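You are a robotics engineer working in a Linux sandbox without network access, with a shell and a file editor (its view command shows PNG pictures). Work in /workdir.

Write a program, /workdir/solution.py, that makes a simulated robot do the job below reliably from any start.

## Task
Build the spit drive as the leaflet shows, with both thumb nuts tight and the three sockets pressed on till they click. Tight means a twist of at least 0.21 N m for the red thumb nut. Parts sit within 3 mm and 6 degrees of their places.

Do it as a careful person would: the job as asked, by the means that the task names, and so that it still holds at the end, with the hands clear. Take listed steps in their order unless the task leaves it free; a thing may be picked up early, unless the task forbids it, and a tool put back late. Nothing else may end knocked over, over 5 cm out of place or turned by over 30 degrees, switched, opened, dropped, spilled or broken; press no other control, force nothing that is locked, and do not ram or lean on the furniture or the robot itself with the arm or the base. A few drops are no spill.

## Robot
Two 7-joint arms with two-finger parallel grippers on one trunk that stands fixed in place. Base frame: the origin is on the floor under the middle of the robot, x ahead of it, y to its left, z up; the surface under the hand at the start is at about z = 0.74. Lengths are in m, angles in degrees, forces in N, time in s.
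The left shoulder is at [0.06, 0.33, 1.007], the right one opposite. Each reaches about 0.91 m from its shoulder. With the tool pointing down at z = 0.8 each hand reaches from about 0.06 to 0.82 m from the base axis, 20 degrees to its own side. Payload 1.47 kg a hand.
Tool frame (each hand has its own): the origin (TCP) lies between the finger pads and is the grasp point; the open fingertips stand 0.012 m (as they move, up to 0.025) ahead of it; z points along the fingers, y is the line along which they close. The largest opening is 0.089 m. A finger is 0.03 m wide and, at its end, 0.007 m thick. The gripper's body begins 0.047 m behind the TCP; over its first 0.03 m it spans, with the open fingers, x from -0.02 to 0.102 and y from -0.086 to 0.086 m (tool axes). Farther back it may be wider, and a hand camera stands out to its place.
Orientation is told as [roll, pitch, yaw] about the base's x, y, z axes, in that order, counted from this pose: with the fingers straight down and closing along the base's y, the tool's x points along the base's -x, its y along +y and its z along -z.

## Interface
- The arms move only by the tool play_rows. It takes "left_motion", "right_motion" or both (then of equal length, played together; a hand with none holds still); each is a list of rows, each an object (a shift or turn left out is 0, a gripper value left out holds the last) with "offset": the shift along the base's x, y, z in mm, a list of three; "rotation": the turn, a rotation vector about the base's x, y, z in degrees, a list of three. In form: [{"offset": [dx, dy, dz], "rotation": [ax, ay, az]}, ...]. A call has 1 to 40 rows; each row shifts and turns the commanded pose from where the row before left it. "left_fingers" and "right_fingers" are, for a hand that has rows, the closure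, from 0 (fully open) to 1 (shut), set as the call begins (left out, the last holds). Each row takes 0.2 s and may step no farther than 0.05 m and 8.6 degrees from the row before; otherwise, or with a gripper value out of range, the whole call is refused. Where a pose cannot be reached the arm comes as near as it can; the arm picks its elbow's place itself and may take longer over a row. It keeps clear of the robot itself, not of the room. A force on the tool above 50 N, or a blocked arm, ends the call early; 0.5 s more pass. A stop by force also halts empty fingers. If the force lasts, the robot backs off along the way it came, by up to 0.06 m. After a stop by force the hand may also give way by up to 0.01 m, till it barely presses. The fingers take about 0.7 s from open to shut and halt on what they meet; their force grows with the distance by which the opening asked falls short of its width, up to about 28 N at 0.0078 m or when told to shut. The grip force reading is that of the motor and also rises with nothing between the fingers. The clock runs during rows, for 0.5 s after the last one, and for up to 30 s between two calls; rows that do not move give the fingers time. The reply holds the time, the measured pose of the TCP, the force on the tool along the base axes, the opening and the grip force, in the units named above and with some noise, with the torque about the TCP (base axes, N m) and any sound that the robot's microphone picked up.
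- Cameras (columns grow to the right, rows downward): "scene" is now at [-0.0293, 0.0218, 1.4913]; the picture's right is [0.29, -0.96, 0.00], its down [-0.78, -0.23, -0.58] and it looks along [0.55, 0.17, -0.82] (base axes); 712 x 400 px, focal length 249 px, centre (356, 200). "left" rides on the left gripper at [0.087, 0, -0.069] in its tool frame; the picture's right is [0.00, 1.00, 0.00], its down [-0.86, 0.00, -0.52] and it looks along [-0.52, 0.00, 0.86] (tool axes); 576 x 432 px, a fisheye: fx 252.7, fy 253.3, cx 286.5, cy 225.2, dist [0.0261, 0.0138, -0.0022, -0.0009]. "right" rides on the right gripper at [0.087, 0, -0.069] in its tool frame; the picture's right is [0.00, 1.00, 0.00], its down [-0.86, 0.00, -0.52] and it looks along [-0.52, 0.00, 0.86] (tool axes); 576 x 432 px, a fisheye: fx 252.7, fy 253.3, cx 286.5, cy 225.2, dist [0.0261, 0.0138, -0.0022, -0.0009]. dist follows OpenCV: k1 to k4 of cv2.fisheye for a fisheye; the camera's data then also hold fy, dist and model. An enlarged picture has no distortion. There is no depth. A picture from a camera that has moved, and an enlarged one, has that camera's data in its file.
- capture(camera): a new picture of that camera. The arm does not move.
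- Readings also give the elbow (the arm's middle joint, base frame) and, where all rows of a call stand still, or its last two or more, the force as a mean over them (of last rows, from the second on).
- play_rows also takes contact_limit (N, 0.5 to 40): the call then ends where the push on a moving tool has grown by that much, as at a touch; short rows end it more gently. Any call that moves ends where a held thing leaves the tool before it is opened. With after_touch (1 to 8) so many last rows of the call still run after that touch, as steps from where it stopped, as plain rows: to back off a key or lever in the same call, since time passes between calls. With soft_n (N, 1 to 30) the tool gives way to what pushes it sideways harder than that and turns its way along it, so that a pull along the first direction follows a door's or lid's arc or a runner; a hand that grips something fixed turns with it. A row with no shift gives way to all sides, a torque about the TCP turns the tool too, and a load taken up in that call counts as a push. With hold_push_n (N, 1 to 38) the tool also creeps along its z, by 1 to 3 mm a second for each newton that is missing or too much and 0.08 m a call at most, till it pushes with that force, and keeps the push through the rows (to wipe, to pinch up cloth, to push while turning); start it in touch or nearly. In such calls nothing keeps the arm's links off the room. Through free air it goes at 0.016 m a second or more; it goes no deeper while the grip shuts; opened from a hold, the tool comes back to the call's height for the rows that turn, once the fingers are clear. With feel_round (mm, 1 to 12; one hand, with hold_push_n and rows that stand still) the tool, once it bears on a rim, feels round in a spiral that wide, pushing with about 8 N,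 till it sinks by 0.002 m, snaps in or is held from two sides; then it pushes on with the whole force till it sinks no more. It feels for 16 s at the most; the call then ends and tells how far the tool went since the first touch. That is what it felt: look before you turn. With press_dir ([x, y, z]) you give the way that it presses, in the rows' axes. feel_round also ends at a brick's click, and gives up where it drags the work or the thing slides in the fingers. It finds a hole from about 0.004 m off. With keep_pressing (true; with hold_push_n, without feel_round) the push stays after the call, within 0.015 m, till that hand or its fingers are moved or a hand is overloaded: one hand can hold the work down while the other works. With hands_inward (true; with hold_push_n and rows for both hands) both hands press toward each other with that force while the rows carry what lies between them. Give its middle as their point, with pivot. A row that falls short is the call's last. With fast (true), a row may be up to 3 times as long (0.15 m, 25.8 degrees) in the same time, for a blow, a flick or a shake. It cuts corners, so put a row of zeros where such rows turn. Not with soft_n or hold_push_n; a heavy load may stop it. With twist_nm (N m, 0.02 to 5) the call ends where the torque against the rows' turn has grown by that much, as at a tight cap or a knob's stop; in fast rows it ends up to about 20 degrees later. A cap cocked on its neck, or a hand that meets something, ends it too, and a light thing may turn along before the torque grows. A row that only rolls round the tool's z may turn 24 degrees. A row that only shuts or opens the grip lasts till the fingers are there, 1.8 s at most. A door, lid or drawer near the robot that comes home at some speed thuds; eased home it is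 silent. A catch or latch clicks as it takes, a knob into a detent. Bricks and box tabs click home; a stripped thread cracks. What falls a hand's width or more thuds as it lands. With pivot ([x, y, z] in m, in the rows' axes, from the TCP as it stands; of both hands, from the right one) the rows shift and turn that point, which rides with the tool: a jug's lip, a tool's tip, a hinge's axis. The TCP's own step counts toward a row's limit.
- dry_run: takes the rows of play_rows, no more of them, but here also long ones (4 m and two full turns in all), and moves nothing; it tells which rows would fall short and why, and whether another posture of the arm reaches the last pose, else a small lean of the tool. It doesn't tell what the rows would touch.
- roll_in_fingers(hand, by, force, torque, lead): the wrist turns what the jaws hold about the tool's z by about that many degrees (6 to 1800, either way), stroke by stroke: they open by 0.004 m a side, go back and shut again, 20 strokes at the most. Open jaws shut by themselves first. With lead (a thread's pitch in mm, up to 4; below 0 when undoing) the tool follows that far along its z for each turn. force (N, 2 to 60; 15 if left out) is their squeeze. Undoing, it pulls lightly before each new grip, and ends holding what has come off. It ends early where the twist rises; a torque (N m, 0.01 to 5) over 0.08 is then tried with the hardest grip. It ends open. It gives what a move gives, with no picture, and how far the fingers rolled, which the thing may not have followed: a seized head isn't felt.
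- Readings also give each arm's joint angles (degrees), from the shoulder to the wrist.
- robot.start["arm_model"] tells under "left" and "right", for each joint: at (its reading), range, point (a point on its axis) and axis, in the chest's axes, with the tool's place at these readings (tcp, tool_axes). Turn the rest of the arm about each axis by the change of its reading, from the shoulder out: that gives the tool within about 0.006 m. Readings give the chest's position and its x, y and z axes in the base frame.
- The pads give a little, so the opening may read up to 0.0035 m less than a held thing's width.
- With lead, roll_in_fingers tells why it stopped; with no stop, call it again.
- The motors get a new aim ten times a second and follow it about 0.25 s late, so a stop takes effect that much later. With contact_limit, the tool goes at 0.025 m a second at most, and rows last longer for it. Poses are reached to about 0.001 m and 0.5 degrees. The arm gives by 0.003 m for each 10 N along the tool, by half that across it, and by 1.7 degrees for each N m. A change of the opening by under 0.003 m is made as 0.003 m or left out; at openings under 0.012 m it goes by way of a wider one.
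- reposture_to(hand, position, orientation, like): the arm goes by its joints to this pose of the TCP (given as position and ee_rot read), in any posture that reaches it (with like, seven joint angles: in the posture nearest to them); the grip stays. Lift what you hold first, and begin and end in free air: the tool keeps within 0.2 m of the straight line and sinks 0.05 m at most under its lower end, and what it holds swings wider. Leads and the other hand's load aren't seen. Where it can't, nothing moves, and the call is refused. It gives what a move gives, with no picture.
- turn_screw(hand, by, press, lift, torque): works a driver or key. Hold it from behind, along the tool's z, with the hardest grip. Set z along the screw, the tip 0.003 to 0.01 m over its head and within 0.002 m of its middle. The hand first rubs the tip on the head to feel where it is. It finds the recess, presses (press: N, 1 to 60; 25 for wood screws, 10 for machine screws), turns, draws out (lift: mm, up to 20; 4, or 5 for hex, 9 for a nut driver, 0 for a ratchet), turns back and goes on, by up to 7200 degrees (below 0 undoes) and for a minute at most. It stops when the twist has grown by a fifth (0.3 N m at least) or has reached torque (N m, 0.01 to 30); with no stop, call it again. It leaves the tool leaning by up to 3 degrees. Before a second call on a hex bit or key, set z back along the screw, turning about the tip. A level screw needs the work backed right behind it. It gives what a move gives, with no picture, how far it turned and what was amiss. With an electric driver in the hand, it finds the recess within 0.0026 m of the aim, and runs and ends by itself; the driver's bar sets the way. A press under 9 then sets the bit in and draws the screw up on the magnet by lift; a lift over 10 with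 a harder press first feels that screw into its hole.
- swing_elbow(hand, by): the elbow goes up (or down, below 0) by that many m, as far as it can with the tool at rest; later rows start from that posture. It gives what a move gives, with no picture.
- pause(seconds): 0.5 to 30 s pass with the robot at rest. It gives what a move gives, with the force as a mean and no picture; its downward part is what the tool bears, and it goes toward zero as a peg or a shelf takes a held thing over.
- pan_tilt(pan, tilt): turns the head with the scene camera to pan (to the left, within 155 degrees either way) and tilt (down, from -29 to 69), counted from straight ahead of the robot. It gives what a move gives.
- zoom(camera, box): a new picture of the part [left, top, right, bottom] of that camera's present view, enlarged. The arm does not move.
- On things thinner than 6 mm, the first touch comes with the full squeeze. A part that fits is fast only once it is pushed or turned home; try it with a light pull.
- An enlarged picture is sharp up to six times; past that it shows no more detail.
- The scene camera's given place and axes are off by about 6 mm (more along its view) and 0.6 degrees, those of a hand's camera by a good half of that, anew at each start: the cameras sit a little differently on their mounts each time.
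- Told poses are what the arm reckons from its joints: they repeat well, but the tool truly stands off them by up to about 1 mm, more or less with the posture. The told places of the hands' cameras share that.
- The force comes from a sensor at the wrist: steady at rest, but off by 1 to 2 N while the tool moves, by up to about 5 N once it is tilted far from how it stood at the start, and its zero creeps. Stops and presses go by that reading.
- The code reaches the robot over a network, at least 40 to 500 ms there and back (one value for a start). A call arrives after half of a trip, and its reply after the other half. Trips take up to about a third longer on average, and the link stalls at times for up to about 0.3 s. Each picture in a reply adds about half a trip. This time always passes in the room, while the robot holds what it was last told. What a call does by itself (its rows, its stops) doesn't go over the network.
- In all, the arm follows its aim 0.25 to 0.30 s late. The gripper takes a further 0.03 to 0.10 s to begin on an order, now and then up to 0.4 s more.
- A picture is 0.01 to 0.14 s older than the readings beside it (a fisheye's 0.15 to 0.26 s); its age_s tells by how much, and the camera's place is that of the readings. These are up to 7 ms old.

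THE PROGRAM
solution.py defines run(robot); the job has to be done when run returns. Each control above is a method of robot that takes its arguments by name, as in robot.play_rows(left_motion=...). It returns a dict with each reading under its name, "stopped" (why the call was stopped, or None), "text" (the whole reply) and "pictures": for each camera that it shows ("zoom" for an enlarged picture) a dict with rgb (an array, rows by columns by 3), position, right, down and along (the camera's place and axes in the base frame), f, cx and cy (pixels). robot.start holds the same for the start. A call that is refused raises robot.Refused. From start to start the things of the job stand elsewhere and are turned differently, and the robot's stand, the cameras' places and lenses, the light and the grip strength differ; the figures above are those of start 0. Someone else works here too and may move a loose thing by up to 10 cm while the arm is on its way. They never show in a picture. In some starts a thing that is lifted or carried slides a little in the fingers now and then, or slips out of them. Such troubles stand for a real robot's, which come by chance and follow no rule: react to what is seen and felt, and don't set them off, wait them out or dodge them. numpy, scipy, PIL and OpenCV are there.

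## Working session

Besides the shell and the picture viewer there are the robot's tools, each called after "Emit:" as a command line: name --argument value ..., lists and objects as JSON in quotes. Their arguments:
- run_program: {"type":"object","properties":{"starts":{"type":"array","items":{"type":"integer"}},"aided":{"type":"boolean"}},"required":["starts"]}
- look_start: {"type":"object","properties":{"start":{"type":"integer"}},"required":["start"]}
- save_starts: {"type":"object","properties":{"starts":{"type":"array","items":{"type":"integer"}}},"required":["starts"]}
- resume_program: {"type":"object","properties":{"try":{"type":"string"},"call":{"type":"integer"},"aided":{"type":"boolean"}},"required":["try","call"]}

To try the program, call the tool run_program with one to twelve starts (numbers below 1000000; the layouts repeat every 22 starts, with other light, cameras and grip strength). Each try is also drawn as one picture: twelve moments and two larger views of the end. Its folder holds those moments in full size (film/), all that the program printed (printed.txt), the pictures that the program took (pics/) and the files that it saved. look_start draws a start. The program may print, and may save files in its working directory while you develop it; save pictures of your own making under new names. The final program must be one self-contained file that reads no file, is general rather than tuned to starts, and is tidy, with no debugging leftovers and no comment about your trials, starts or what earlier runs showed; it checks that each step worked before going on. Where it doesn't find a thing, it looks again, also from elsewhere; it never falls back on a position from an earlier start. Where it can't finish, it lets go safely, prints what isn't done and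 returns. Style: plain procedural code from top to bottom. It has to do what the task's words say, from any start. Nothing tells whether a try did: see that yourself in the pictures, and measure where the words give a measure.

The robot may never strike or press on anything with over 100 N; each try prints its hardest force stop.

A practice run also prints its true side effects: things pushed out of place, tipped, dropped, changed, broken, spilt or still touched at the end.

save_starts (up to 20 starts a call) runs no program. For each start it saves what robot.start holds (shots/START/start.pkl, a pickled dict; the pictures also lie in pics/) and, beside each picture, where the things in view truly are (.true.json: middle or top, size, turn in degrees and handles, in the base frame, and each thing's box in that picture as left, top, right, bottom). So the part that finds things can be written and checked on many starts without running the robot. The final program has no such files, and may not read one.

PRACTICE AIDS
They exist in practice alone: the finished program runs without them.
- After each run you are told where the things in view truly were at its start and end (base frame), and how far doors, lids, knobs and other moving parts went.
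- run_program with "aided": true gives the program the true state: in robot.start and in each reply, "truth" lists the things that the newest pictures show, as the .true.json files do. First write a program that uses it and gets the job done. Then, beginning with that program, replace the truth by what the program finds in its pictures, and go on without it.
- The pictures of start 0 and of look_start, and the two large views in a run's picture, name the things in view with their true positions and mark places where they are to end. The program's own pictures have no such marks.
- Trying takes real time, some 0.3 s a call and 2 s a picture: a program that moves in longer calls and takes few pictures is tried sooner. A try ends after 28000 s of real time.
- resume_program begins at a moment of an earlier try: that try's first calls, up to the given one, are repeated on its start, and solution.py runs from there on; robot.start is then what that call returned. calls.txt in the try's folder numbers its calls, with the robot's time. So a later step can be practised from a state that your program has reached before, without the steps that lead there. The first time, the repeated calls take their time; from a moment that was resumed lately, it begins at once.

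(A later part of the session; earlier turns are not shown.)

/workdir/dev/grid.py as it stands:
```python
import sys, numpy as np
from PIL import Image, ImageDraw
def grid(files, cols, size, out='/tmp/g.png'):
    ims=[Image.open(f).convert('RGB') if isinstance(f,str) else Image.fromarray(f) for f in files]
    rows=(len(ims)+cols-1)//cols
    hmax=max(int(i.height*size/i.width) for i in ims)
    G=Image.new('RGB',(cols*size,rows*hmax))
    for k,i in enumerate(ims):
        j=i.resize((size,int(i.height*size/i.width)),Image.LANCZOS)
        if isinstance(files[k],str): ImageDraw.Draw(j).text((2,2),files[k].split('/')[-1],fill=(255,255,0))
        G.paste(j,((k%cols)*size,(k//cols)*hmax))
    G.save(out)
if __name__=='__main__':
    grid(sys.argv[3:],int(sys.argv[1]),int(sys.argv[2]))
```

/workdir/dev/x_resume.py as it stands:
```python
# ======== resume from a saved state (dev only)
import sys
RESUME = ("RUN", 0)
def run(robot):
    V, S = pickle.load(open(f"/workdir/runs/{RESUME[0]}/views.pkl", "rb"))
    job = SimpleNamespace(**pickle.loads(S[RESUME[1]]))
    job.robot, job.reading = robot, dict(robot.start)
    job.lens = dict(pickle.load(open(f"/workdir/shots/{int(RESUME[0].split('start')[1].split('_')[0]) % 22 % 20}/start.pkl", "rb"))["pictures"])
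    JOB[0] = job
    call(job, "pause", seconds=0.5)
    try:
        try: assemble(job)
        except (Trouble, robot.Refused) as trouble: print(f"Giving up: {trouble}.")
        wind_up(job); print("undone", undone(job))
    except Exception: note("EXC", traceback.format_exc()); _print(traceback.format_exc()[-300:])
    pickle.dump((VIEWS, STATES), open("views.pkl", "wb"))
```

```bash
cd /workdir/dev; cat p1_head.py p6_find.py
```

```text
"""Build the spit drive: gears, sleeves, bearing bar, thumb nuts and sockets, in the leaflet's order.

Lengths are in m and angles in degrees. A tool pose is [x, y, z, head, tilt]: head is the bearing
of the camera's side of the gripper, tilt the lean of the fingers from straight down toward head.
A sixth value, where given, is their lean to the left of that.
"""
from contextlib import suppress
from functools import lru_cache
from types import SimpleNamespace

import cv2
import numpy as np
from scipy.optimize import least_squares
from scipy.spatial import Delaunay
from scipy.spatial.transform import Rotation

MM = 0.001
UP = np.array([0.0, 0.0, 1.0])
HANDS = ("left", "right")
SIDE = {"left": 1, "right": -1}

TABLE = 0.74
DECK = TABLE + 0.050                    # top of the base
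PITCH = 0.0566                          # from pin to pin
STUD = 0.178                            # from the middle pin to a stud
POSTS = np.array([-STUD, -2 * PITCH, -PITCH, 0, PITCH, 2 * PITCH, STUD])
POST_TOPS = DECK + MM * np.array([50, 20, 20, 20, 20, 20, 50])
BASE_HALF = (0.199, 0.049)
BAR_HALF = (0.195, 0.020)
REST = TABLE + 0.014                    # top of the bar's rest
LEAFLET_HALF, LEAFLET_HEIGHT, LEAFLET_LEAN, LEAFLET_FOOT = 0.21, 0.265, 0.152, 0.193


def kind_of(posts, seat, period, width, floor, *tiers):
    """Sizes in mm: the foot's height over the deck when home, the width that is gripped, how low over
    the foot the fingertips go, and the shape as (radius, bottom, top) tiers. The yaw repeats every period."""
    radius, bottom, top = MM * np.array(max(tiers))
    return SimpleNamespace(posts=posts, seat=DECK + seat * MM, period=period, width=width * MM, floor=floor * MM,
                           tiers=np.array(tiers) * MM, height=tiers[-1][2] * MM,
                           radius=radius, waist=(bottom + top) / 2, face=top)


KINDS = {  # in the leaflet's order
    "brass gear": kind_of((1, 3, 5), 0, 18, 20, 13, (38, 0, 10), (10, 10, 35), (6, 35, 46)),
    "white gear": kind_of((2, 4), 0, 30, 20, 12.5, (24, 0, 10), (10, 10, 24)),
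    "sleeve": kind_of((0, 6), 0, 0, 19, 6, (9.5, 0, 26)),
    "bar": kind_of((3,), 26, 180, 40, -4.5, (20, 0, 8)),
    "thumb nut": kind_of((0, 6), 34, 0, 30, 5, (9, 0, 5.5), (15, 5.5, 19)),
    "socket": kind_of((1, 3, 5), 35, 90, 27, 8, (13.5, 0, 32)),
}
TEETH = {"brass gear": (20, [(30.6, 2.4), (33.3, 2.3), (35.9, 1.6), (38.3, 0.7)]),   # count, and (radius, half width)
         "white gear": (12, [(16.2, 2.6), (19, 2.5), (21.6, 1.8), (24, 0.7)])}       # along a flank, in mm

FULL_OPEN = 0.0889
PLAY = 0.010                            # how much wider than a part the fingers open
FINGER = 0.015                          # its thickness
SLANT = 12                              # of the fingers that reach under the deck's edge
TOUCH = 5                               # N; a push that ends a careful move
FIRM = 41                               # N; the most that a socket is pressed with
FULL_STRETCH = 0.632                    # from the shoulder to the wrist
WRIST_RANGE = 155                       # of the head, either way from outward
TILTS = (0, 4, 8, 13, 18, 24, 30, 36, 42, -4, -8, -13)
GRIPS = ([(tilt, shift, 0) for tilt in TILTS for shift in (0, 0.007, -0.007)]   # the pads may stand ahead or behind,
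         + [(tilt, 0, 0.006) for tilt in (0, 4, -4)])                           # or higher than usual
HOVER = DECK + 0.120                    # from here a carried part clears all that is on the base
SKIM = 0.012                            # how high a carried part passes over what is under it
LEANS = (-30, 50)                       # the tilts between which a fallen part is turned over
PARKED = {hand: np.array([0.25, SIDE[hand] * 0.56, 1.05, SIDE[hand] * 20, 0]) for hand in HANDS}
PARKED_JOINTS = [-50, -35, 0, 135, 0, 80, -30]   # with the elbow straight up

MAP_CELL, MAP_CORNER, MAP_SHAPE = 0.002, np.array([0.0, -0.9]), (650, 900)
SPOTTED = {"brass gear": 0.17, "white gear": 0.5, "thumb nut": 0.55, "socket": 0.62, "sleeve": 0.5}  # least quality
SURE = {"brass gear": 0.3, "white gear": 0.5, "thumb nut": 0.55, "socket": 0.55, "sleeve": 0.5, "bar": 0.5}
ON_POST = 0.42                          # least quality where a post or the fingers hide some of a part
STANDS_OFF = {"thumb nut": 0.0073, "socket": 0.005}   # over their seats, till they are screwed or pressed on
TIGHT = 0.35                            # N m; well over the 0.21 that is asked
LEAD = 0.00125
SIGHTS = ((2, -115, 0.96), (-1, -70, 0.885), (3, -25, 0.89), (0, 25, 0.96), (3, 70, 0.96), (-1, 115, 0.89),
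          (2, 90, 0.92), (1, 0, 0.92), (2, -90, 0.92))   # post (from the middle to the hand's side), turn, height
SIDES = ((0, 0), (130, -10), (-130, -10), (70, 0), (-70, 0), (160, -22), (-160, -22), (100, -22), (-100, -22),
         (35, -22), (-35, -22))           # turn and tilt, to look at one place from several sides
SEARCH_PLACES = [(ahead, side * aside, turn) for turn in (0, 70) for side in (1, -1)
                 for ahead, aside in ((0.1, 0.12), (0.1, 0.42), (-0.16, 0.42), (-0.16, 0.12))]


class Trouble(Exception):
    """A step did not work."""


# ---------------------------------------------------------------- geometry

def bearing(v):
    return np.degrees(np.arctan2(v[1], v[0]))


def toward(angle):
    return np.array([np.cos(np.radians(angle)), np.sin(np.radians(angle))])


def distance(a, b):
    """Between two points, seen from above."""
    return np.hypot(a[0] - b[0], a[1] - b[1])


def wrap(angle, period=360.0):
    return (angle + period / 2) % period - period / 2


def turn_z(angle):
    c, s = toward(angle)
    return np.array([[c, -s, 0], [s, c, 0], [0, 0, 1]])


def turn_y(angle):
    c, s = toward(angle)
    return np.array([[c, 0, s], [0, 1, 0], [-s, 0, c]])


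def tool_axes(head, tilt, roll=0.0):
    c, s = toward(tilt)
    turn = Rotation.from_euler("ZX", [head, roll], degrees=True).as_matrix()
    return turn @ np.array([[c, 0, s], [0, -1, 0], [s, 0, -c]])


def tip_depth(opening):
    """How far the fingertips stand ahead of the TCP."""
    return MM * np.interp(opening / MM, [0, 22, 34, 44, 67, 89], [25.4, 25.2, 24.6, 23.6, 19.4, 12.1])


def wrist_distance(job, hand, positions, pointings):
    """How far the wrist is from the shoulder with the TCP at these positions, pointing these ways."""
    ways = positions - 0.247 * pointings - job.shoulder[hand]
    along = np.sum(ways * pointings, axis=-1)
    return np.hypot(along, np.sqrt(np.sum(ways * ways, axis=-1) - along ** 2) - 0.076)


def stretch(job, hand, pose):
    return wrist_distance(job, hand, pose[:3], tool_axes(*pose[3:])[:, 2])


def outward(job, hand, point):
    """The bearing from a shoulder to a point: with this head the last joint is in mid range."""
    return bearing(np.asarray(point[:2]) - job.shoulder[hand][:2])


def nearer_hand(job, point):
    return min(HANDS, key=lambda hand: distance(job.shoulder[hand], point) - 0.01 * (hand == job.busy))


def post_top(job, index):
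    return np.r_[job.base[:2] + POSTS[index] * toward(job.base[2]), POST_TOPS[index]]


# ---------------------------------------------------------------- finding things

def new_part(kind, foot, yaw, quality=1.0, doubtful=False):
    """A part is loose till it has a post, and fast once it is screwed or pressed down where it needs that.

    It is doubtful where it may have fallen and landed the wrong way up.
    """
    return SimpleNamespace(kind=kind, foot=foot, yaw=yaw, quality=quality, doubtful=doubtful, post=None, fast=False)


def colours_round(view, middles, radius):
    """The median red, green and blue on level circles."""
    pixels = project(view, middles[..., None, :] + ring(radius / MM, 0, count=24)[:, :3])
    pixels = np.clip(pixels.round().astype(int), 0, np.array(view.rgb.shape[1::-1]) - 1)
    return np.median(view.rgb[pixels[..., 1], pixels[..., 0]], axis=-2).T + 1


def has_colour(view, kind, middles, share):
    """Whether the picture has that kind's colour round these points, at a share of the kind's radius."""
    red, green, blue = colours_round(view, middles, share * KINDS[kind].radius)
    table = colours_round(view, middles, KINDS[kind].radius + 0.035)[1]
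    if kind == "brass gear":
        return blue < 0.66 * green
    if kind == "thumb nut":
        return (green < 0.72 * red) & (blue > 0.78 * green)
    dark = (green < 0.72 * table) | (green < 0.55 * np.median(view.rgb[::8, ::8, 1]))
    grey = (green > 0.8 * red) & (blue > 0.64 * red) & (blue < 1.25 * red)
    return grey & (dark if kind == "socket" else green > 0.38 * table)


def rough_outline(kind):
    """The edges of a thing that look the same from all sides and at any yaw."""
    return np.vstack({"brass gear": [ring(35, 8, count=40)],
                      "white gear": [spokes(20.5, 10, 24), ring(9.8, 24, count=12), ring(4.7, 24, count=12)],
                      "thumb nut": [ring(14.7, 17, count=24), ring(4.5, 19, count=12)],
                      "socket": [ring(13.5, 30, count=24), ring(13.5, 2, count=12)],
                      "sleeve": [ring(9.5, 25, count=18), ring(4.7, 26, count=18)]}[kind])


def unhidden(job, heights, eye, points):
    """Whether nothing known is between an eye and these points."""
    rays = points[:, None] + (np.linspace(0.08, 0.9, 110) ** 2)[:, None] * (eye - points)[:, None]
    return in_free_air(job, heights, rays).all(1)


def in_sight(job, view, heights, feet, height):
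    """Whether things of that height could stand at the feet with their tops in the picture."""
    tops = feet + height * UP
    return in_picture(view, tops, 10) & unhidden(job, heights, view.position, tops) & (height_at(heights, feet) < feet[:, 2] + MM)


def spot(job, view, fixed):
    """The loose parts that a picture shows standing on the table."""
    xs, ys = job.base[0] + np.arange(-0.4, 0.4, 2 * MM), job.base[1] + np.arange(-0.66, 0.66, 2 * MM)
    places = grid_of(xs, ys, [TABLE])
    shown = in_picture(view, places + 0.015 * UP, 10)
    found = []
    for kind, least in SPOTTED.items():
        if not free_posts(job, kind) or not shown.any():
            continue
        spec = KINDS[kind]
        scores = np.zeros(len(places), np.float32)
        scores[shown] = edge_scores(view, rough_outline(kind), places[shown], (3.5 if kind == "brass gear" else 1.2) * MM)
        highest = cv2.dilate(scores.reshape(len(xs), len(ys)), np.ones((15, 15))).ravel()
        peaks = np.flatnonzero((scores == highest) & (scores > 0.3))
        peaks = places[peaks[np.argsort(-scores[peaks])][:60]]
        for place in peaks[in_sight(job, view, fixed, peaks, spec.face)][:10]:
            if any(distance(place, other.foot) < KINDS[other.kind].radius + 6 * MM for other in found):
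                continue
            pose, quality = fit_upright(view, kind, place, 5 * MM)
            if quality > least and has_colour(view, kind, pose[:3] + spec.face * UP, 0.58 if kind in TEETH else 0.76):
                found.append(new_part(kind, pose[:3], pose[3], quality, job.upset))
    return found


def loose(job, kind):
    return [part for part in job.parts if part.kind == kind and part.post is None]


def free_posts(job, kind):
    taken = [part.post for part in job.parts if part.kind == kind]
    return [post for post in KINDS[kind].posts if post not in taken]


def missing(job, kind):
    return len(loose(job, kind)) < len(free_posts(job, kind))


def untried(job, point):
    """Whether no close look at this place has been in vain."""
    return all(distance(point, other) > 0.02 for other in job.cleared)


def notice(job, view):
    """Bring the list of loose parts up to date with a picture."""
    fixed = widened(height_map(job, [part for part in job.parts if part.post is not None or part.kind == "bar"]), 4 * MM)
    found = spot(job, view, fixed)
    for kind in SPOTTED:
        known = loose(job, kind)
        for part in known:
            if in_sight(job, view, fixed, part.foot[None], KINDS[kind].height)[0]:
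                part.quality *= 0.6
        for new in (part for part in found if part.kind == kind):
            old = next((part for part in known if distance(part.foot, new.foot) < 0.018), None)
            if old:
                vars(old).update(foot=new.foot, yaw=new.yaw, quality=new.quality)
            elif untried(job, new.foot):
                job.parts.append(new)
        wanted = len(free_posts(job, kind)) - bool(job.held and job.held.part.kind == kind)
        for part in sorted(loose(job, kind), key=lambda part: -part.quality)[wanted:]:
            forget(job, part)
    job.ground += [part.foot[:2] for part in found if part.quality > 0.7]


def forget(job, part):
    job.parts = [other for other in job.parts if other is not part]


def lose(job, part):
    forget(job, part)
    job.lost[part.kind] = part.foot


def view_from_above(job, point, hand, turn=0.0):
    """A wide look down at the table round a point."""
    pose = vantage(job, hand, point, 1.03, turn - outward(job, hand, point) / 2, 22)
    travel(job, hand, pose, opening=FULL_OPEN, rest=2)
    return look(job, hand, np.r_[pose[:2] + 0.08 * toward(pose[3]), TABLE], 0.3)


def scene_view(job, point, radius):
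    """Turn the head to a point and enlarge what lies round it."""
    ray = np.asarray(point) - job.lens["scene"]["position"]
    call(job, "pan_tilt", pan=float(bearing(ray)), tilt=float(min(np.degrees(np.arctan2(-ray[2], np.hypot(*ray[:2]))), 68)))
    job.lens["scene"] = call(job, "capture", camera="scene")["pictures"]["scene"]
    return look(job, "scene", point, radius)


def find_fixture(job, kind, z, least, guesses):
    """Find the base, the leaflet or the bar with the head camera; returns x, y and yaw."""
    for x, y, radius in guesses:
        view = scene_view(job, [x, y, z + 0.1 * (kind == "leaflet")], radius)
        span = [0.45 * radius, 0.55 * radius, 0, 8 if kind == "base" else 32, 0]
        pose, quality = fit(view, outline_of(kind, 180), [x, y, z, 90, 0], span, (3 if kind == "base" else 6) * MM, 0.5 * MM)
        if quality > least:
            return pose[[0, 1, 3]]
    raise Trouble(f"the {kind} is not to be seen")


def find_leaflet(job):
    x, y = job.base[:2]
    job.leaflet = find_fixture(job, "leaflet", TABLE, 0.6, [(x + 0.22, y + aside, 0.5) for aside in (0, 0.25, -0.25)])


def find_bar(job):
    """Find the bar on its rest."""
    x, y = job.base[:2]
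    job.rest = find_fixture(job, "bar", REST, 0.55, [(x - 0.14, y, 0.4), (x - 0.1, y + 0.25, 0.4), (x - 0.1, y - 0.25, 0.4)])
    job.parts = [part for part in job.parts if part.kind != "bar"] + [new_part("bar", np.r_[job.rest[:2], REST], job.rest[2])]


def find_base(job):
    job.base = find_fixture(job, "base", DECK, 0.36, [(0.57, 0.05, 0.42), (0.57, 0.25, 0.36), (0.57, -0.15, 0.36),
                                                      (0.7, 0.05, 0.36), (0.42, 0.05, 0.36)])


def shift_fixtures(job, base):
    """Take a better place for the base; the head camera is off alike in all that it finds."""
    lens, shift = job.lens["scene"], np.r_[base[:2] - job.base[:2], 0]
    ray = np.r_[base[:2], DECK] - lens["position"]
    job.camera_error["scene"][3:] += np.cross(ray, shift) @ camera_axes(lens) / (ray @ ray)
    job.base, job.leaflet, job.rest = base, job.leaflet + shift, job.rest + shift
    loose(job, "bar")[0].foot += shift


def sight_base(job, pictures):
    """Where the base best fits a hand's pictures, which may each be a few millimetres off."""
    xs, ys = np.arange(-0.05, 0.05, 2 * MM), np.arange(-0.07, 0.07, 2 * MM)
    places, yaws = grid_of(job.base[0] + xs, job.base[1] + ys, [DECK]), job.base[2] + np.arange(-2, 3)
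    scores = np.zeros((len(yaws), len(places)))
    for view in (corrected(picture, np.zeros(6)) for picture in pictures):
        outline = outline_of("base", bearing(view.position[:2] - job.base[:2]))
        for index, yaw in enumerate(yaws):
            found = edge_scores(view, placed(outline, yaw), places, MM, 0.8)
            scores[index] += widened(found.reshape(len(xs), len(ys)), 4 * MM).ravel()
    index, place = np.unravel_index(scores.argmax(), scores.shape)
    return np.r_[places[place, :2], yaws[index]]


def adjust(pictures, values, reach, least):
    """Improve [camera error, base pose] by the tops of the posts; returns it, and how many pixels each is off."""
    def tops(values):
        return [post_top(SimpleNamespace(base=values[6:]), post) for post in range(len(POSTS))]

    def misses(values):
        views, places = [corrected(picture, values[:6]) for picture in pictures], tops(values)
        pixels = [project(views[index], places[post]) - pixel for index, post, pixel in sightings]
        return np.r_[np.ravel(pixels), 0.5 * values[:3] / 0.003, 0.5 * values[3:6] / 0.006]

    sightings = []
    for index, view in enumerate(corrected(picture, values[:6]) for picture in pictures):
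        for post, top in enumerate(tops(values)):
            if in_picture(view, top, 30):
                pose, quality = fit_upright(view, "stud" if post in KINDS["sleeve"].posts else "pin", top, reach, 0.7 * MM)
                if quality > least:
                    sightings.append((index, post, project(view, pose[:3])))
    for loss in ("soft_l1", "cauchy"):
        values = least_squares(misses, values, loss=loss, x_scale=[MM] * 8 + [0.2]).x
    return values, np.linalg.norm(misses(values)[:-6].reshape(-1, 2), axis=1)


def fit_posts(job, pictures):
    """The [camera error, base pose] that most sightings of posts agree with, their number, and that of all.

    The pins all look alike, so the base is also tried a pin farther either way.
    """
    base, fits = sight_base(job, pictures), []
    for pins in (0, -1, 1):
        values, _ = adjust(pictures, np.r_[np.zeros(6), base + np.r_[pins * PITCH * toward(base[2]), 0]], 0.012, 0.55)
        values, misses = adjust(pictures, values, 0.004, 0.45)
        fits.append((values, np.sum(misses < 1.5), len(misses)))
    note("calib", len(pictures), (base - job.base) * [1000, 1000, 1], *[(int(f[1]), f[2]) for f in fits], max(fits, key=lambda found: found[1])[0] * 1000)
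    return max(fits, key=lambda found: found[1])


def calibrate(job, hand):
    """See the posts from several sides: that tells both how the hand's camera sits and where the base is."""
    pictures = []
    for post, turn, z in SIGHTS:
        target = post_top(job, 3 + SIDE[hand] * post)
        travel(job, hand, vantage(job, hand, target, z, turn * SIDE[hand]), opening=FULL_OPEN, rest=2)
        pictures.append(look(job, hand, target, 0.11).raw)
        if len(pictures) < 6:
            continue
        values, agreeing, sightings = fit_posts(job, pictures)
        if agreeing >= max(12, 0.6 * sightings):
            job.camera_error[hand], job.bases[hand] = values[:6], values[6:]
            shift_fixtures(job, values[6:])
            return
    raise Trouble(f"the {hand} camera does not make out the base's pins")
```

```bash
cd /workdir/dev; cat p5_room.py; sed -n 68,102p p4_wire.py; sed -n 133,170p p4_wire.py
```

```text
# ---------------------------------------------------------------- room for the gripper

def box(pose, xs, ys):
    corners = np.array([[xs[0], ys[0]], [xs[1], ys[0]], [xs[1], ys[1]], [xs[0], ys[1]]])
    return pose[:2] + corners @ turn_z(pose[2])[:2, :2].T


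def disc(centre, radius):
    return centre[:2] + radius * toward(np.arange(0, 360, 15)).T


def height_map(job, parts, apart=(9, 9)):
    """How high the fixtures and these parts stand, without the round things at the point `apart`."""
    def around(half):
        return -half, half

    blocks = [(DECK, box(job.base, *map(around, BASE_HALF))),
              (TABLE + 0.007, box(job.base, around(BASE_HALF[0] + 0.021), around(0.012)))]
    blocks.append((REST, box(job.rest, around(0.146), around(0.007))))
    blocks += [(REST + 0.004, box(job.rest, end + np.array(around(0.007)), around(0.035))) for end in around(0.146)]
    blocks += [(TABLE + (up + 0.04) * LEAFLET_HEIGHT,
                box(job.leaflet, around(LEAFLET_HALF), (-LEAFLET_FOOT, -up * LEAFLET_LEAN)))
               for up in np.linspace(0, 1, 26)]
    rounds = [(post_top(job, post), 0.004, 0) for post in range(len(POSTS))]
    for part in parts:
        if part.kind == "bar":
            blocks.append((part.foot[2] + 0.008, box(np.r_[part.foot[:2], part.yaw], *map(around, BAR_HALF))))
        else:
            rounds += [(part.foot, radius, top) for radius, _, top in KINDS[part.kind].tiers]
    blocks += [(foot[2] + top, disc(foot, radius)) for foot, radius, top in rounds if distance(foot, apart) > 0.004]
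    heights = np.full(MAP_SHAPE, TABLE, np.float32)
    for top, corners in sorted(blocks, key=lambda block: block[0]):
        cells = ((corners - MAP_CORNER) / MAP_CELL)[:, ::-1]
        cv2.fillConvexPoly(heights, (16 * cells).round().astype(np.int32), float(top), shift=4)
    return heights


def widened(heights, margin):
    size = 2 * round(margin / MAP_CELL) + 1
    return cv2.dilate(heights, cv2.getStructuringElement(cv2.MORPH_ELLIPSE, (size, size)))


def height_at(heights, points):
    cells = np.clip(((points[..., :2] - MAP_CORNER) / MAP_CELL).round().astype(int), 0, np.array(MAP_SHAPE) - 1)
    return heights[cells[..., 0], cells[..., 1]]


def under_deck(job, points, margin=0.0):
    """Whether points are in the room between the base's legs, and clear of its gearbox and motor."""
    along, across, z = np.moveaxis((points - np.r_[job.base[:2], 0]) @ turn_z(job.base[2]), -1, 0)
    gearbox = (abs(along) < 0.036 + margin) & (abs(across) < 0.034 + margin)
    motor = (abs(along + 0.08) < 0.05 + margin) & (abs(across) < 0.016 + margin)
    return ((abs(along) < BASE_HALF[0] - 0.005 - margin) & (abs(across) < BASE_HALF[1] + 0.004 + margin)
            & (z > TABLE) & (z < DECK - 0.005 - margin) & ~gearbox & ~motor)


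def in_free_air(job, heights, points, margin=0.0):
    return (points[..., 2] > height_at(heights, points)) | under_deck(job, points, margin)


def gripper_points(opening):
    """Points on the gripper's skin, in the tool frame."""
    half, tip = opening / 2 / MM, tip_depth(opening) / MM
    finger = [(0, tip - 41), (0, tip), (7, tip), (7, tip - 6), (15, tip - 9), (15, tip - 41), (48, -46), (48, -75)]
    points = [lines([[x, side * (half + y), z] for y, z in finger], 5)[:, :3]
              for side in (-1, 1) for x in (-16, -8, 0, 8, 16)]
    for sizes in (((-22, 22, 6), (-52, 52, 12), (-47, -100, 3)), ((22, 105, 10), (-18, 18, 5), (-62, -100, 2)),
                  ((-57, -22, 5), (-30, 30, 7), (-84, -123, 2)), ((-60, 60, 4), (-60, 60, 4), (-150, -300, 4))):
        points.append(MM * grid_of(*(np.linspace(*size) for size in sizes)))
    return np.vstack(points)


def gap_under(heights, points, pose):
    """How far the tool's points could sink from that pose before one touches."""
    points = pose[:3] + points @ tool_axes(*pose[3:]).T
    return (points[:, 2] - height_at(heights, points)).min()


def hovering(pose):
    return np.r_[pose[:2], HOVER, pose[3:]]


def vantage(job, hand, point, z, turn=0.0, tilt=0.0):
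    """A pose over a point, or as near it as the arm reaches, with the head turned from outward."""
    out = outward(job, hand, point)
    pose = np.r_[point[:2], z, out + turn, tilt]
    while stretch(job, hand, pose) > FULL_STRETCH - 0.005:
        pose[:2] -= 0.005 * toward(out)
    return pose


def free_ways(job, hand, start, goal, points):
    """Ways with as much room as there is: straight, drawn back from the leaflet, or alongside the base."""
    routes = [[start, goal]]
    for back, z in ((0.04, HOVER), (0.1, HOVER), (0.18, HOVER), (0.28, HOVER), (0.15, 1.08)):
        routes.append([start] + [np.r_[pose[0] - back, pose[1], max(pose[2], z), pose[3:]] for pose in (start, goal)] + [goal])
    for x in job.base[0] + np.array([-0.125, 0.105]) if job.held else []:
        routes += [[start, np.r_[x, goal[1:]], goal], [start, np.r_[x, start[1:]], np.r_[x, goal[1:]], goal]]
    ways = [np.array([start] + [pose for a, b in zip(route, route[1:]) for pose in poses_between(a, b, 0.018, 6)])
            for route in routes]
    heights = height_map(job, job.parts)
    for margin in (0.02, 0.008, 0.002):
        wide = widened(heights, margin)
        free = [(route, poses) for route, poses in zip(routes, ways)
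                if all(gap_under(wide, points, pose) > 0.004 and stretch(job, hand, pose) < FULL_STRETCH + 0.004
                       for pose in poses[1:])]
        if free:
            return free
    raise Trouble("there is no free way for the hand")


def skimming(job, ways, points):
    """The lowest of these ways, brought down near to what is under it: a part that slips won't fall far.

    It still passes over any loose part, wherever that may have been moved to.
    """
    tallest = max([KINDS[part.kind].height for part in job.parts if part.post is None], default=0)
    wide = widened(np.maximum(height_map(job, job.parts), TABLE + tallest + 3 * MM - SKIM), 0.02)
    for poses in ways:
        least = np.minimum([pose[2] - gap_under(wide, points, pose) + SKIM for pose in poses], poses[:, 2])
        apart = abs(np.arange(len(poses)) - np.arange(len(poses))[:, None])
        poses[:, 2] = (least - 0.018 * np.maximum(apart - 1, 0)).max(1)
    lowest = min(poses[:, 2].min() for poses in ways)
    return min(ways, key=lambda poses: np.sum(poses[:, 2] - lowest + 0.015))


def travel(job, hand, goal, **options):
    """Bring a hand to a pose in free air; the other hand makes way, and an arm that has twisted is set right."""
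    twisted = abs(job.reading[hand + "_joint angles"][2]) > 40 and distance(pose_of(job, hand), goal) > 0.1
    if job.busy != hand or twisted and not job.held:
        park(job)
    job.busy, job.base = hand, job.bases.get(hand, job.base)
    follow_way(job, hand, goal, **options)


def follow_way(job, hand, goal, **options):
    """A held part first goes straight up."""
    start, points = pose_of(job, hand), gripper_points(max(opening_of(job, hand), options.get("opening", 0)))
    if job.held:
        points = np.vstack([points, job.held.points])
        poses = skimming(job, [poses for _, poses in free_ways(job, hand, hovering(start), goal, points)], points)
        stopped = move(job, hand, poses[0], *poses, step=0.026, **options)
        check_grip(job, hand)
    else:
        stopped = move(job, hand, *free_ways(job, hand, start, goal, points)[0][0][1:], **options)
    if stopped:
        raise Trouble(f"the {hand} hand was stopped on its way: {stopped}")


def take_parked_posture(job, hand):
    call(job, "reposture_to", hand=hand, position=PARKED[hand][:3].tolist(),
         orientation=[0, 0, float(wrap(PARKED[hand][3] - 180))], like=PARKED_JOINTS)


def park(job):
    if job.busy:
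        follow_way(job, job.busy, PARKED[job.busy])
        take_parked_posture(job, job.busy)
        job.busy = None


# ---------------------------------------------------------------- choosing grips

def grip_pose(kind, foot, head, tilt=0, shift=0, higher=0):
    """The tool pose that holds an upright part, with the fingertips as low as that kind allows."""
    cosine, sine = toward(tilt)
    tips = max(foot[2] + KINDS[kind].floor + higher, TABLE + 2 * MM)
    z = tips + tip_depth(KINDS[kind].width) * cosine + 0.016 * abs(sine)
    return np.r_[foot[:2] + shift * toward(head), z, head, tilt]


def station_costs(job, part, foot, heads, turn):
    """For each hand, grip and head, how awkward it is to hold the part at a place; inf where it can't be."""
    heights = height_map(job, [other for other in job.parts if other is not part], foot)
    maps = [(cost, widened(heights, margin)) for margin, cost in ((0.002, 70), (0.004, 25), (0.008, 10), (0.012, 0))]
    points = gripper_points(KINDS[part.kind].width + PLAY)
    turns = np.array([turn_z(head).T for head in heads])
    costs = np.full((len(HANDS), len(GRIPS), len(heads)), np.inf)
    for g, (tilt, shift, higher) in enumerate(GRIPS):
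        if tilt * shift > 0 and abs(tilt) > 18:
            continue
        axes = tool_axes(0, tilt)
        skin = foot + (grip_pose(part.kind, foot, 0, *GRIPS[g])[:3] - foot + points @ axes.T) @ turns
        tight = np.full(len(heads), np.inf)
        for cost, wide in maps:
            tight[(skin[..., 2] - height_at(wide, skin)).min(1) > MM] = cost
        for index, hand in enumerate(HANDS):
            wrist = wrap(heads - outward(job, hand, foot))
            reach = wrist_distance(job, hand, np.r_[foot[:2], HOVER] + shift * turns[:, 0], axes[:, 2] @ turns)
            cost = (tight + 0.06 * abs(wrist - turn) + 0.3 * np.maximum(abs(wrist) - 120, 0) + 200 * np.maximum(reach - 0.6, 0)
                    + 0.5 * abs(tilt) + 6 * (shift != 0) + 45 * (higher != 0))
            costs[index, g] = np.where((abs(wrist) <= WRIST_RANGE) & (reach <= FULL_STRETCH), cost, np.inf)
    return costs


def plan_move(job, part, goal, goal_yaw, turn, hands=HANDS):
    """The least awkward way for one hand to take a part to a goal; `turn` is the head it likes best."""
    period = KINDS[part.kind].period or 6
    steps = np.arange(0, 360, 6)
    heads = part.yaw + steps, part.yaw + wrap(goal_yaw - part.yaw, period) + steps
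    taking, putting = (station_costs(job, part, foot, options, turn) for foot, options in zip((part.foot, goal), heads))
    if part.kind == "bar":
        taking[..., steps % 180 > 0] = np.inf
    best = SimpleNamespace(cost=np.inf)
    for hand in hands:
        index = HANDS.index(hand)
        outs = outward(job, hand, part.foot), outward(job, hand, goal)
        first, last = (out + wrap(options - out) for out, options in zip(outs, heads))
        costs = taking[index][:, :, None] + putting[index][:, None, :] + 0.03 * abs(last - first[:, None])
        costs += 0.03 * abs(first - pose_of(job, hand)[3])[:, None] + 4 * (hand != job.busy)
        costs[:, (steps - steps[:, None]) % period > 0] = np.inf
        g, i, j = np.unravel_index(costs.argmin(), costs.shape)
        if costs[g, i, j] < best.cost:
            best = SimpleNamespace(cost=costs[g, i, j], hand=hand, goal=goal, yaw=goal_yaw,
                                   take=grip_pose(part.kind, part.foot, first[i], *GRIPS[g]),
                                   put=grip_pose(part.kind, goal, last[j], *GRIPS[g]))
    return best


def free_places(job, part, room=0.025):
    """Places on the table with room round them, amid the things that are known to stand on it."""
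    known = np.vstack([job.ground, box(job.base, *[(-half, half) for half in BASE_HALF]), job.leaflet[:2], job.rest[:2]])
    places = grid_of(np.arange(0.2, 0.9, 0.02), np.arange(-0.7, 0.7, 0.02), [TABLE])
    wide = widened(height_map(job, [other for other in job.parts if other is not part]), KINDS[part.kind].radius + room)
    return places[(Delaunay(known).find_simplex(places[:, :2]) >= 0) & (height_at(wide, places) < TABLE + MM)]


def plan_relay(job, part, goal, goal_yaw, turn):
    """The first of two moves that take a part to a goal by way of the table."""
    places = free_places(job, part)
    farther = np.max([np.linalg.norm(places[:, :2] - job.shoulder[hand][:2], axis=1) for hand in HANDS], axis=0)
    best, tried = SimpleNamespace(cost=np.inf), [part.foot]
    others = [other for other in job.parts if other is not part]
    for place in places[np.argsort(farther)]:
        if len(tried) > 6 or min(distance(place, other) for other in tried) < 0.07:
            continue
        tried.append(place)
        first = plan_move(job, part, place, part.yaw, turn)
        later = SimpleNamespace(**{**vars(job), "parts": others})
        first.cost += plan_move(later, SimpleNamespace(kind=part.kind, foot=place, yaw=part.yaw), goal, goal_yaw, turn).cost
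        best = min(best, first, key=lambda plan: plan.cost)
    return best


def outline_of(kind, facing):
    """The edges of a thing that show from the bearing `facing`."""
    if kind == "brass gear":
        pieces = [teeth(kind), ring(4.9, 46), ring(5.9, 45, facing), ring(10, 33.5, facing), flanks(10, 14, 32, facing)]
    elif kind == "white gear":
        pieces = [teeth(kind), ring(4.3, 23.3), ring(5, 24), ring(9.8, 23.6), ring(10, 10, facing)]
    elif kind == "sleeve":
        pieces = [ring(4.3, 25.3), ring(5, 26), ring(9.3, 25.3), ring(9.3, 0, facing), flanks(9.3, 2, 24, facing)]
    elif kind == "thumb nut":
        pieces = [ring(4.2, 18.4), ring(4.8, 19), ring(14.5, 19), ring(14.7, 7, facing)]
    elif kind == "socket":
        pieces = [square_hole(), ring(13.35, 32), ring(13.35, 0, facing), flanks(13.35, 2, 30, facing)]
    elif kind == "pin":
        pieces = [ring(2.8, 0), ring(4, -1.2, facing), flanks(4, -12, -2, facing)]
    elif kind == "stud":
        pieces = [ring(3, 0), ring(4, -1, facing), flanks(4, -12, -2, facing)]
    elif kind == "bar":
        holes = [placed(ring(radius, 8), 0, (place, 0, 0))
                 for place, radius in zip(POSTS[[0, 1, 3, 5, 6]], (5.2, 10.9, 10.9, 10.9, 5.2))]
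        pieces = holes + [rectangle(*BAR_HALF, 8, 6)]
    elif kind == "base":
        pieces = [placed(outline_of("stud" if abs(place) == STUD else "pin", facing - 90), 0, (place, 0, top - DECK))
                  for place, top in zip(POSTS, POST_TOPS)] + [rectangle(*BASE_HALF, 0, 14)]
    else:
        corners = [[side * LEAFLET_HALF, -up * LEAFLET_LEAN, up * LEAFLET_HEIGHT]
                   for side, up in ((-1, 0), (1, 0), (1, 1), (-1, 1), (-1, 0))]
        pieces = [lines(np.array(corners) / MM + 2 * UP, 20)]
    outline = np.vstack(pieces)
    if kind in ("bar", "base"):
        outline[:, 6] = 1
    return outline


# ---------------------------------------------------------------- matching outlines

def grid_of(*axes):
    return np.stack(np.meshgrid(*axes, indexing="ij"), -1).reshape(-1, len(axes))


def fit(view, outline, start, span, step, finest=0.1 * MM):
    """Fit [x, y, z, yaw, lean] within start +- span, from a grid of that step down to a fine one.

    The lean is about the y axis. Returns the pose and its quality, from 0 (no such edges) to 1.
    """
    def posed(yaw, lean):
        result, axes = placed(outline, yaw), turn_y(lean)
        return np.c_[(result[:, :3] - middle) @ axes.T + middle, result[:, 3:6] @ axes.T]

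    middle = UP * outline[:, 2].mean()
    best, span = np.array(start, float), np.array(span, float)
    reach = np.linalg.norm(outline[:, :3] - middle, axis=1).max()
    while True:
        steps = np.r_[[step] * 3, [np.degrees(1.5 * step / reach)] * 2]
        ranges = [b + s * np.arange(-n, n + 1) for b, s, n in zip(best, steps, np.ceil(span / steps - 1e-6))]
        shifts, turns = grid_of(*ranges[:3]), grid_of(*ranges[3:])
        scores = np.array([edge_scores(view, posed(*turn), shifts, 0.5 * step, 0.8) for turn in turns])
        i, j = np.unravel_index(scores.argmax(), scores.shape)
        best = np.r_[shifts[j], turns[i]]
        if step <= finest:
            break
        span, step = np.where(span > 0, steps, 0), step / 2
    edges = posed(*best[3:])
    shown = in_picture(view, edges[:, :3] + best[:3], 0).mean()
    quality = edge_scores(view, edges, best[None, :3], 0.25 * MM)[0] / max(shown, 0.4)
    return np.r_[best[:3] + middle - turn_y(best[4]) @ middle, best[3:]], quality


def fit_upright(view, kind, foot, reach, step=1.2 * MM):
    """Fit a thing that stands upright near a known place."""
    outline = outline_of(kind, bearing(view.position - foot))
    return fit(view, outline, [*foot, 0, 0], [reach, reach, 0, KINDS[kind].period / 2 if kind in KINDS else 0, 0], step)
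```

```bash
cd /workdir; for r in 031 032 033 034; do ls -t runs/${r}_*/pics/*zoom*.png | head -1; done; python3 dev/grid.py 2 640 $(for r in 031 032 033 034; do ls runs/${r}_*/pics/*zoom*.png | sort | tail -1; done)
```

```text
runs/031_start17/pics/213_zoom.png
runs/032_start17/pics/214_zoom.png
runs/033_start17/pics/214_zoom.png
runs/034_start17/pics/214_zoom.png
```

View /tmp/g.png

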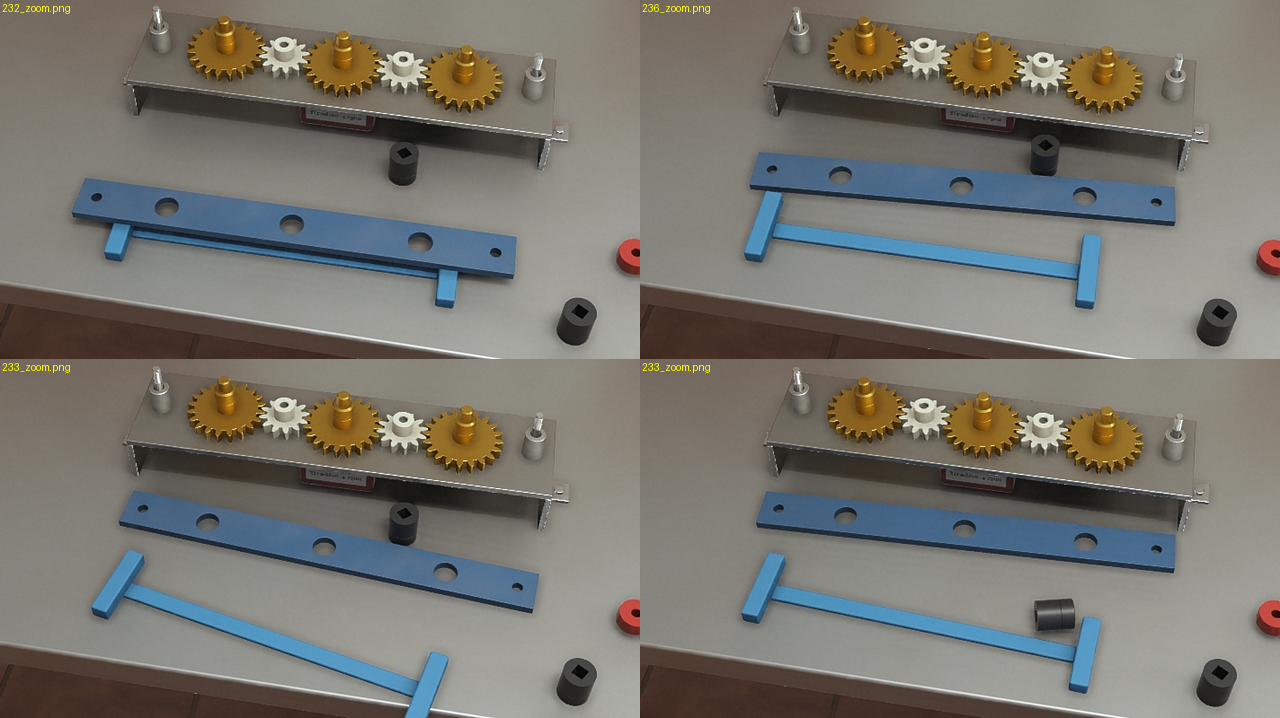

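```bash
cd /workdir/dev; cat debug.py | head -60; cat t_s2.py; cat off.sh res.sh; cat dbg.py | head -50; for r in 031 032 033 034; do grep -h "truly" ../runs/${r}_*/log.txt | cut -c1-300; done
```

```text
# ======== dev only
import pickle, time, traceback
np.set_printoptions(precision=3, suppress=True, linewidth=200)
LOG = open("log.txt", "w"); JOB = [None]; VIEWS = []; T0 = time.time(); TRUTH = {}
NAME = {"large brass gear": "brass gear", "small white gear": "white gear", "spacer sleeve": "sleeve", "red thumb nut": "thumb nut", "black spit socket": "socket", "blue bearing bar": "bar"}
COUNT = [0]
def fmt(a):
    if isinstance(a, (float, np.floating)): return f"{a:.2f}"
    return str(a)
def note(*a):
    print(f"#{COUNT[0]} {JOB[0].reading['clock']:.0f}s", *map(fmt, a), file=LOG, flush=True)
_print = print
def print(*a, **k):
    if 'file' not in k: note("PRINT", *a)
    _print(*a, **k)
_call = call
def call(job, control, **arguments):
    JOB[0] = job; COUNT[0] += 1
    try: r = _call(job, control, **arguments)
    except job.robot.Refused as e:
        COUNT[0] -= 1; note("  REFUSED", control, e); raise
    if control not in ("zoom", "capture", "pan_tilt"):
        h = arguments.get("hand") or ("left" if "left_motion" in arguments else "right")
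        opts = {k: (round(v, 2) if isinstance(v, float) else v) for k, v in arguments.items() if "motion" not in k and k not in ("position", "orientation", "like", "press_dir")}
        p = pose_of(job, h); extra = [l for l in r["text"].split("\n") if l.startswith(("heard", "stopped"))]
        note("   .", control[:4], h[0], len(arguments.get(h + "_motion", [])), opts, np.round(p * [1000, 1000, 1000, 1, 1], 1), "F", job.reading[h + "_force"], "w", job.reading[h + "_opening"], "J", np.round(job.reading[h + "_joint angles"]).astype(int), [e[:110] for e in extra] or "")
    return r
_look = look
def look(job, camera, point, radius):
    v = _look(job, camera, point, radius)
    VIEWS.append(dict(n=COUNT[0], camera=camera, error=job.camera_error[camera].copy(), pose=None if camera == "scene" else pose_of(job, camera), truth=job.reading.get("truth"),
                      base=getattr(job, "base", None), held=job.held and dict(kind=job.held.part.kind, offset=job.held.offset, yaw=job.held.yaw, tilt=job.held.tilt)))
    return v
def state(job):
    return {k: v for k, v in vars(job).items() if k not in ("robot", "lens", "reading")}
_move_part = move_part
def move_part(job, kind, turn):
    STATES[COUNT[0]] = pickle.dumps(state(job))
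    note("== move_part", kind, turn)
    return _move_part(job, kind, turn)
STATES = {}
_notice = notice
def notice(job, view):
    _notice(job, view)
    note("  parts", " ".join(f"{p.kind[:2]}({p.foot[0]*1000:.0f},{p.foot[1]*1000:.0f},{p.quality:.2f})" for p in job.parts if p.post is None))
_run = run
def run(robot):
    try: _run(robot)
    except Exception: note("EXC", traceback.format_exc()); _print(traceback.format_exc()[-300:])
    note("END real", time.time() - T0)
    pickle.dump((VIEWS, STATES), open("views.pkl", "wb"))
_wind_up = wind_up
def wind_up(job):
    T = job.reading.get("truth") or []
    if T and job.busy:
        call(job, "capture", camera="scene"); T = job.reading.get("truth") or T
    note("tilts", *[f"{t['name'].split()[-1][:3]}{t['tilt']}" for t in T if t["name"] in NAME])
    _wind_up(job)
def note(*a): print('   ',*a)
def draw(view,s,size=200):
    o=stray_outline(s.kind,s.axes,view.position-s.middle,False)
    o=np.c_[o,np.zeros(len(o))]
    im=overlay(view,o,np.r_[s.middle,0],size=size)
    cv2.putText(im,f"{s.quality:.2f} L{np.degrees(np.arccos(s.axes[2,2])):.0f} z{s.middle[2]*1000:.0f}",(2,14),0,0.5,(255,0,255),1)
    return im
NAME = {"large brass gear": "brass gear", "small white gear": "white gear", "spacer sleeve": "sleeve", "red thumb nut": "thumb nut", "black spit socket": "socket", "blue bearing bar": "bar"}
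def jobof(S,n):
    k=max(c for c in S if c<=n)
    job=SimpleNamespace(**pickle.loads(S[k]))
    for a,b in dict(lost={},cleared=[],searches=0).items():
        if not hasattr(job,a): setattr(job,a,b)
    for p in job.parts:
        if not hasattr(p,'doubtful'): p.doubtful=False
    return job
#!/bin/bash
cd /workdir; cat dev/core.py dev/dbg.py $1 > /tmp/r.py; shift; python3 /tmp/r.py "$@"
#!/bin/bash
# res.sh RUNFOLDER CALL : build a solution that goes on from the state saved at that call
cd /workdir/dev; sed "s/^RESUME = .*/RESUME = (\"$1\", $2)/" x_resume.py > /tmp/x_res.py; ./build.sh debug.py /tmp/x_res.py $3
import sys, json, pickle, glob, time
sys.path.insert(0,'/workdir/dev')
from grid import grid
from PIL import Image
np.set_printoptions(precision=2,suppress=True,linewidth=170)
def loadraw(f):
    c=json.load(open(f[:-4]+'.json'))
    c={k:(np.array(v) if isinstance(v,list) else v) for k,v in c.items()}
    c['rgb']=np.array(Image.open(f).convert('RGB')); return c
def overlay(view,outline,pose,crop=True,size=400,img=None):
    o=placed(outline,pose[3]); mid=UP*outline[:,2].mean()
    P=(o[:,:3]-mid)@Rotation.from_euler('y',pose[4] if len(pose)>4 else 0,degrees=True).as_matrix().T+mid+pose[:3]
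    uv=project(view,P)
    if not crop:
        im=view.rgb.copy() if img is None else img
        for u in uv: cv2.circle(im,tuple(np.round(u).astype(int).tolist()),1,(0,255,255),-1)
        return im
    c=(uv.min(0)+uv.max(0))/2; h=(uv.max(0)-uv.min(0)).max()*0.6; k=size/2/h
    im=cv2.warpAffine(view.rgb,np.float32([[k,0,size/2-k*c[0]],[0,k,size/2-k*c[1]]]),(size,size),flags=cv2.INTER_CUBIC)
    for u in (uv-c)*k+size/2: cv2.circle(im,tuple(np.round(u*8).astype(int).tolist()),10,(0,255,255),-1,cv2.LINE_AA,3)
    return im
def loadrun(run):
    d=glob.glob(f'/workdir/runs/{run}*')[0]; V,S=pickle.load(open(d+'/views.pkl','rb'))
    F=sorted(glob.glob(d+'/pics/*_zoom.png'),key=lambda f:int(f.split('/')[-1].split('_')[0])); assert len(F)>=len(V),(len(F),len(V))
    F=F[len(F)-len(V):]
    for v,f in zip(V,F): v['file']=f
    return {v['n']:v for v in V},S
def viewof(v): return corrected(loadraw(v['file']),v['error'])
#13 388s truly [(' bar', [0.507, 0.127, 0.758], -90.0, 0, [0.754, 0.762]), ('rest', [0.491, 0.132, 0.747], -89.0, 0, [0.74, 0.754])]
#16 394s truly [(' bar', [0.566, 0.111, 0.744], -86.0, 0, [0.74, 0.748]), ('rest', [0.491, 0.132, 0.747], -89.0, 0, [0.74, 0.754])]
#13 390s truly [(' bar', [0.565, 0.108, 0.744], -95.0, 0, [0.74, 0.748]), ('rest', [0.46, 0.14, 0.747], -102.0, 0, [0.74, 0.754])]
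#13 390s truly [(' bar', [0.587, 0.112, 0.744], -88.0, 180, [0.74, 0.748]), ('rest', [0.479, 0.132, 0.747], -94.0, 0, [0.74, 0.754])]
```

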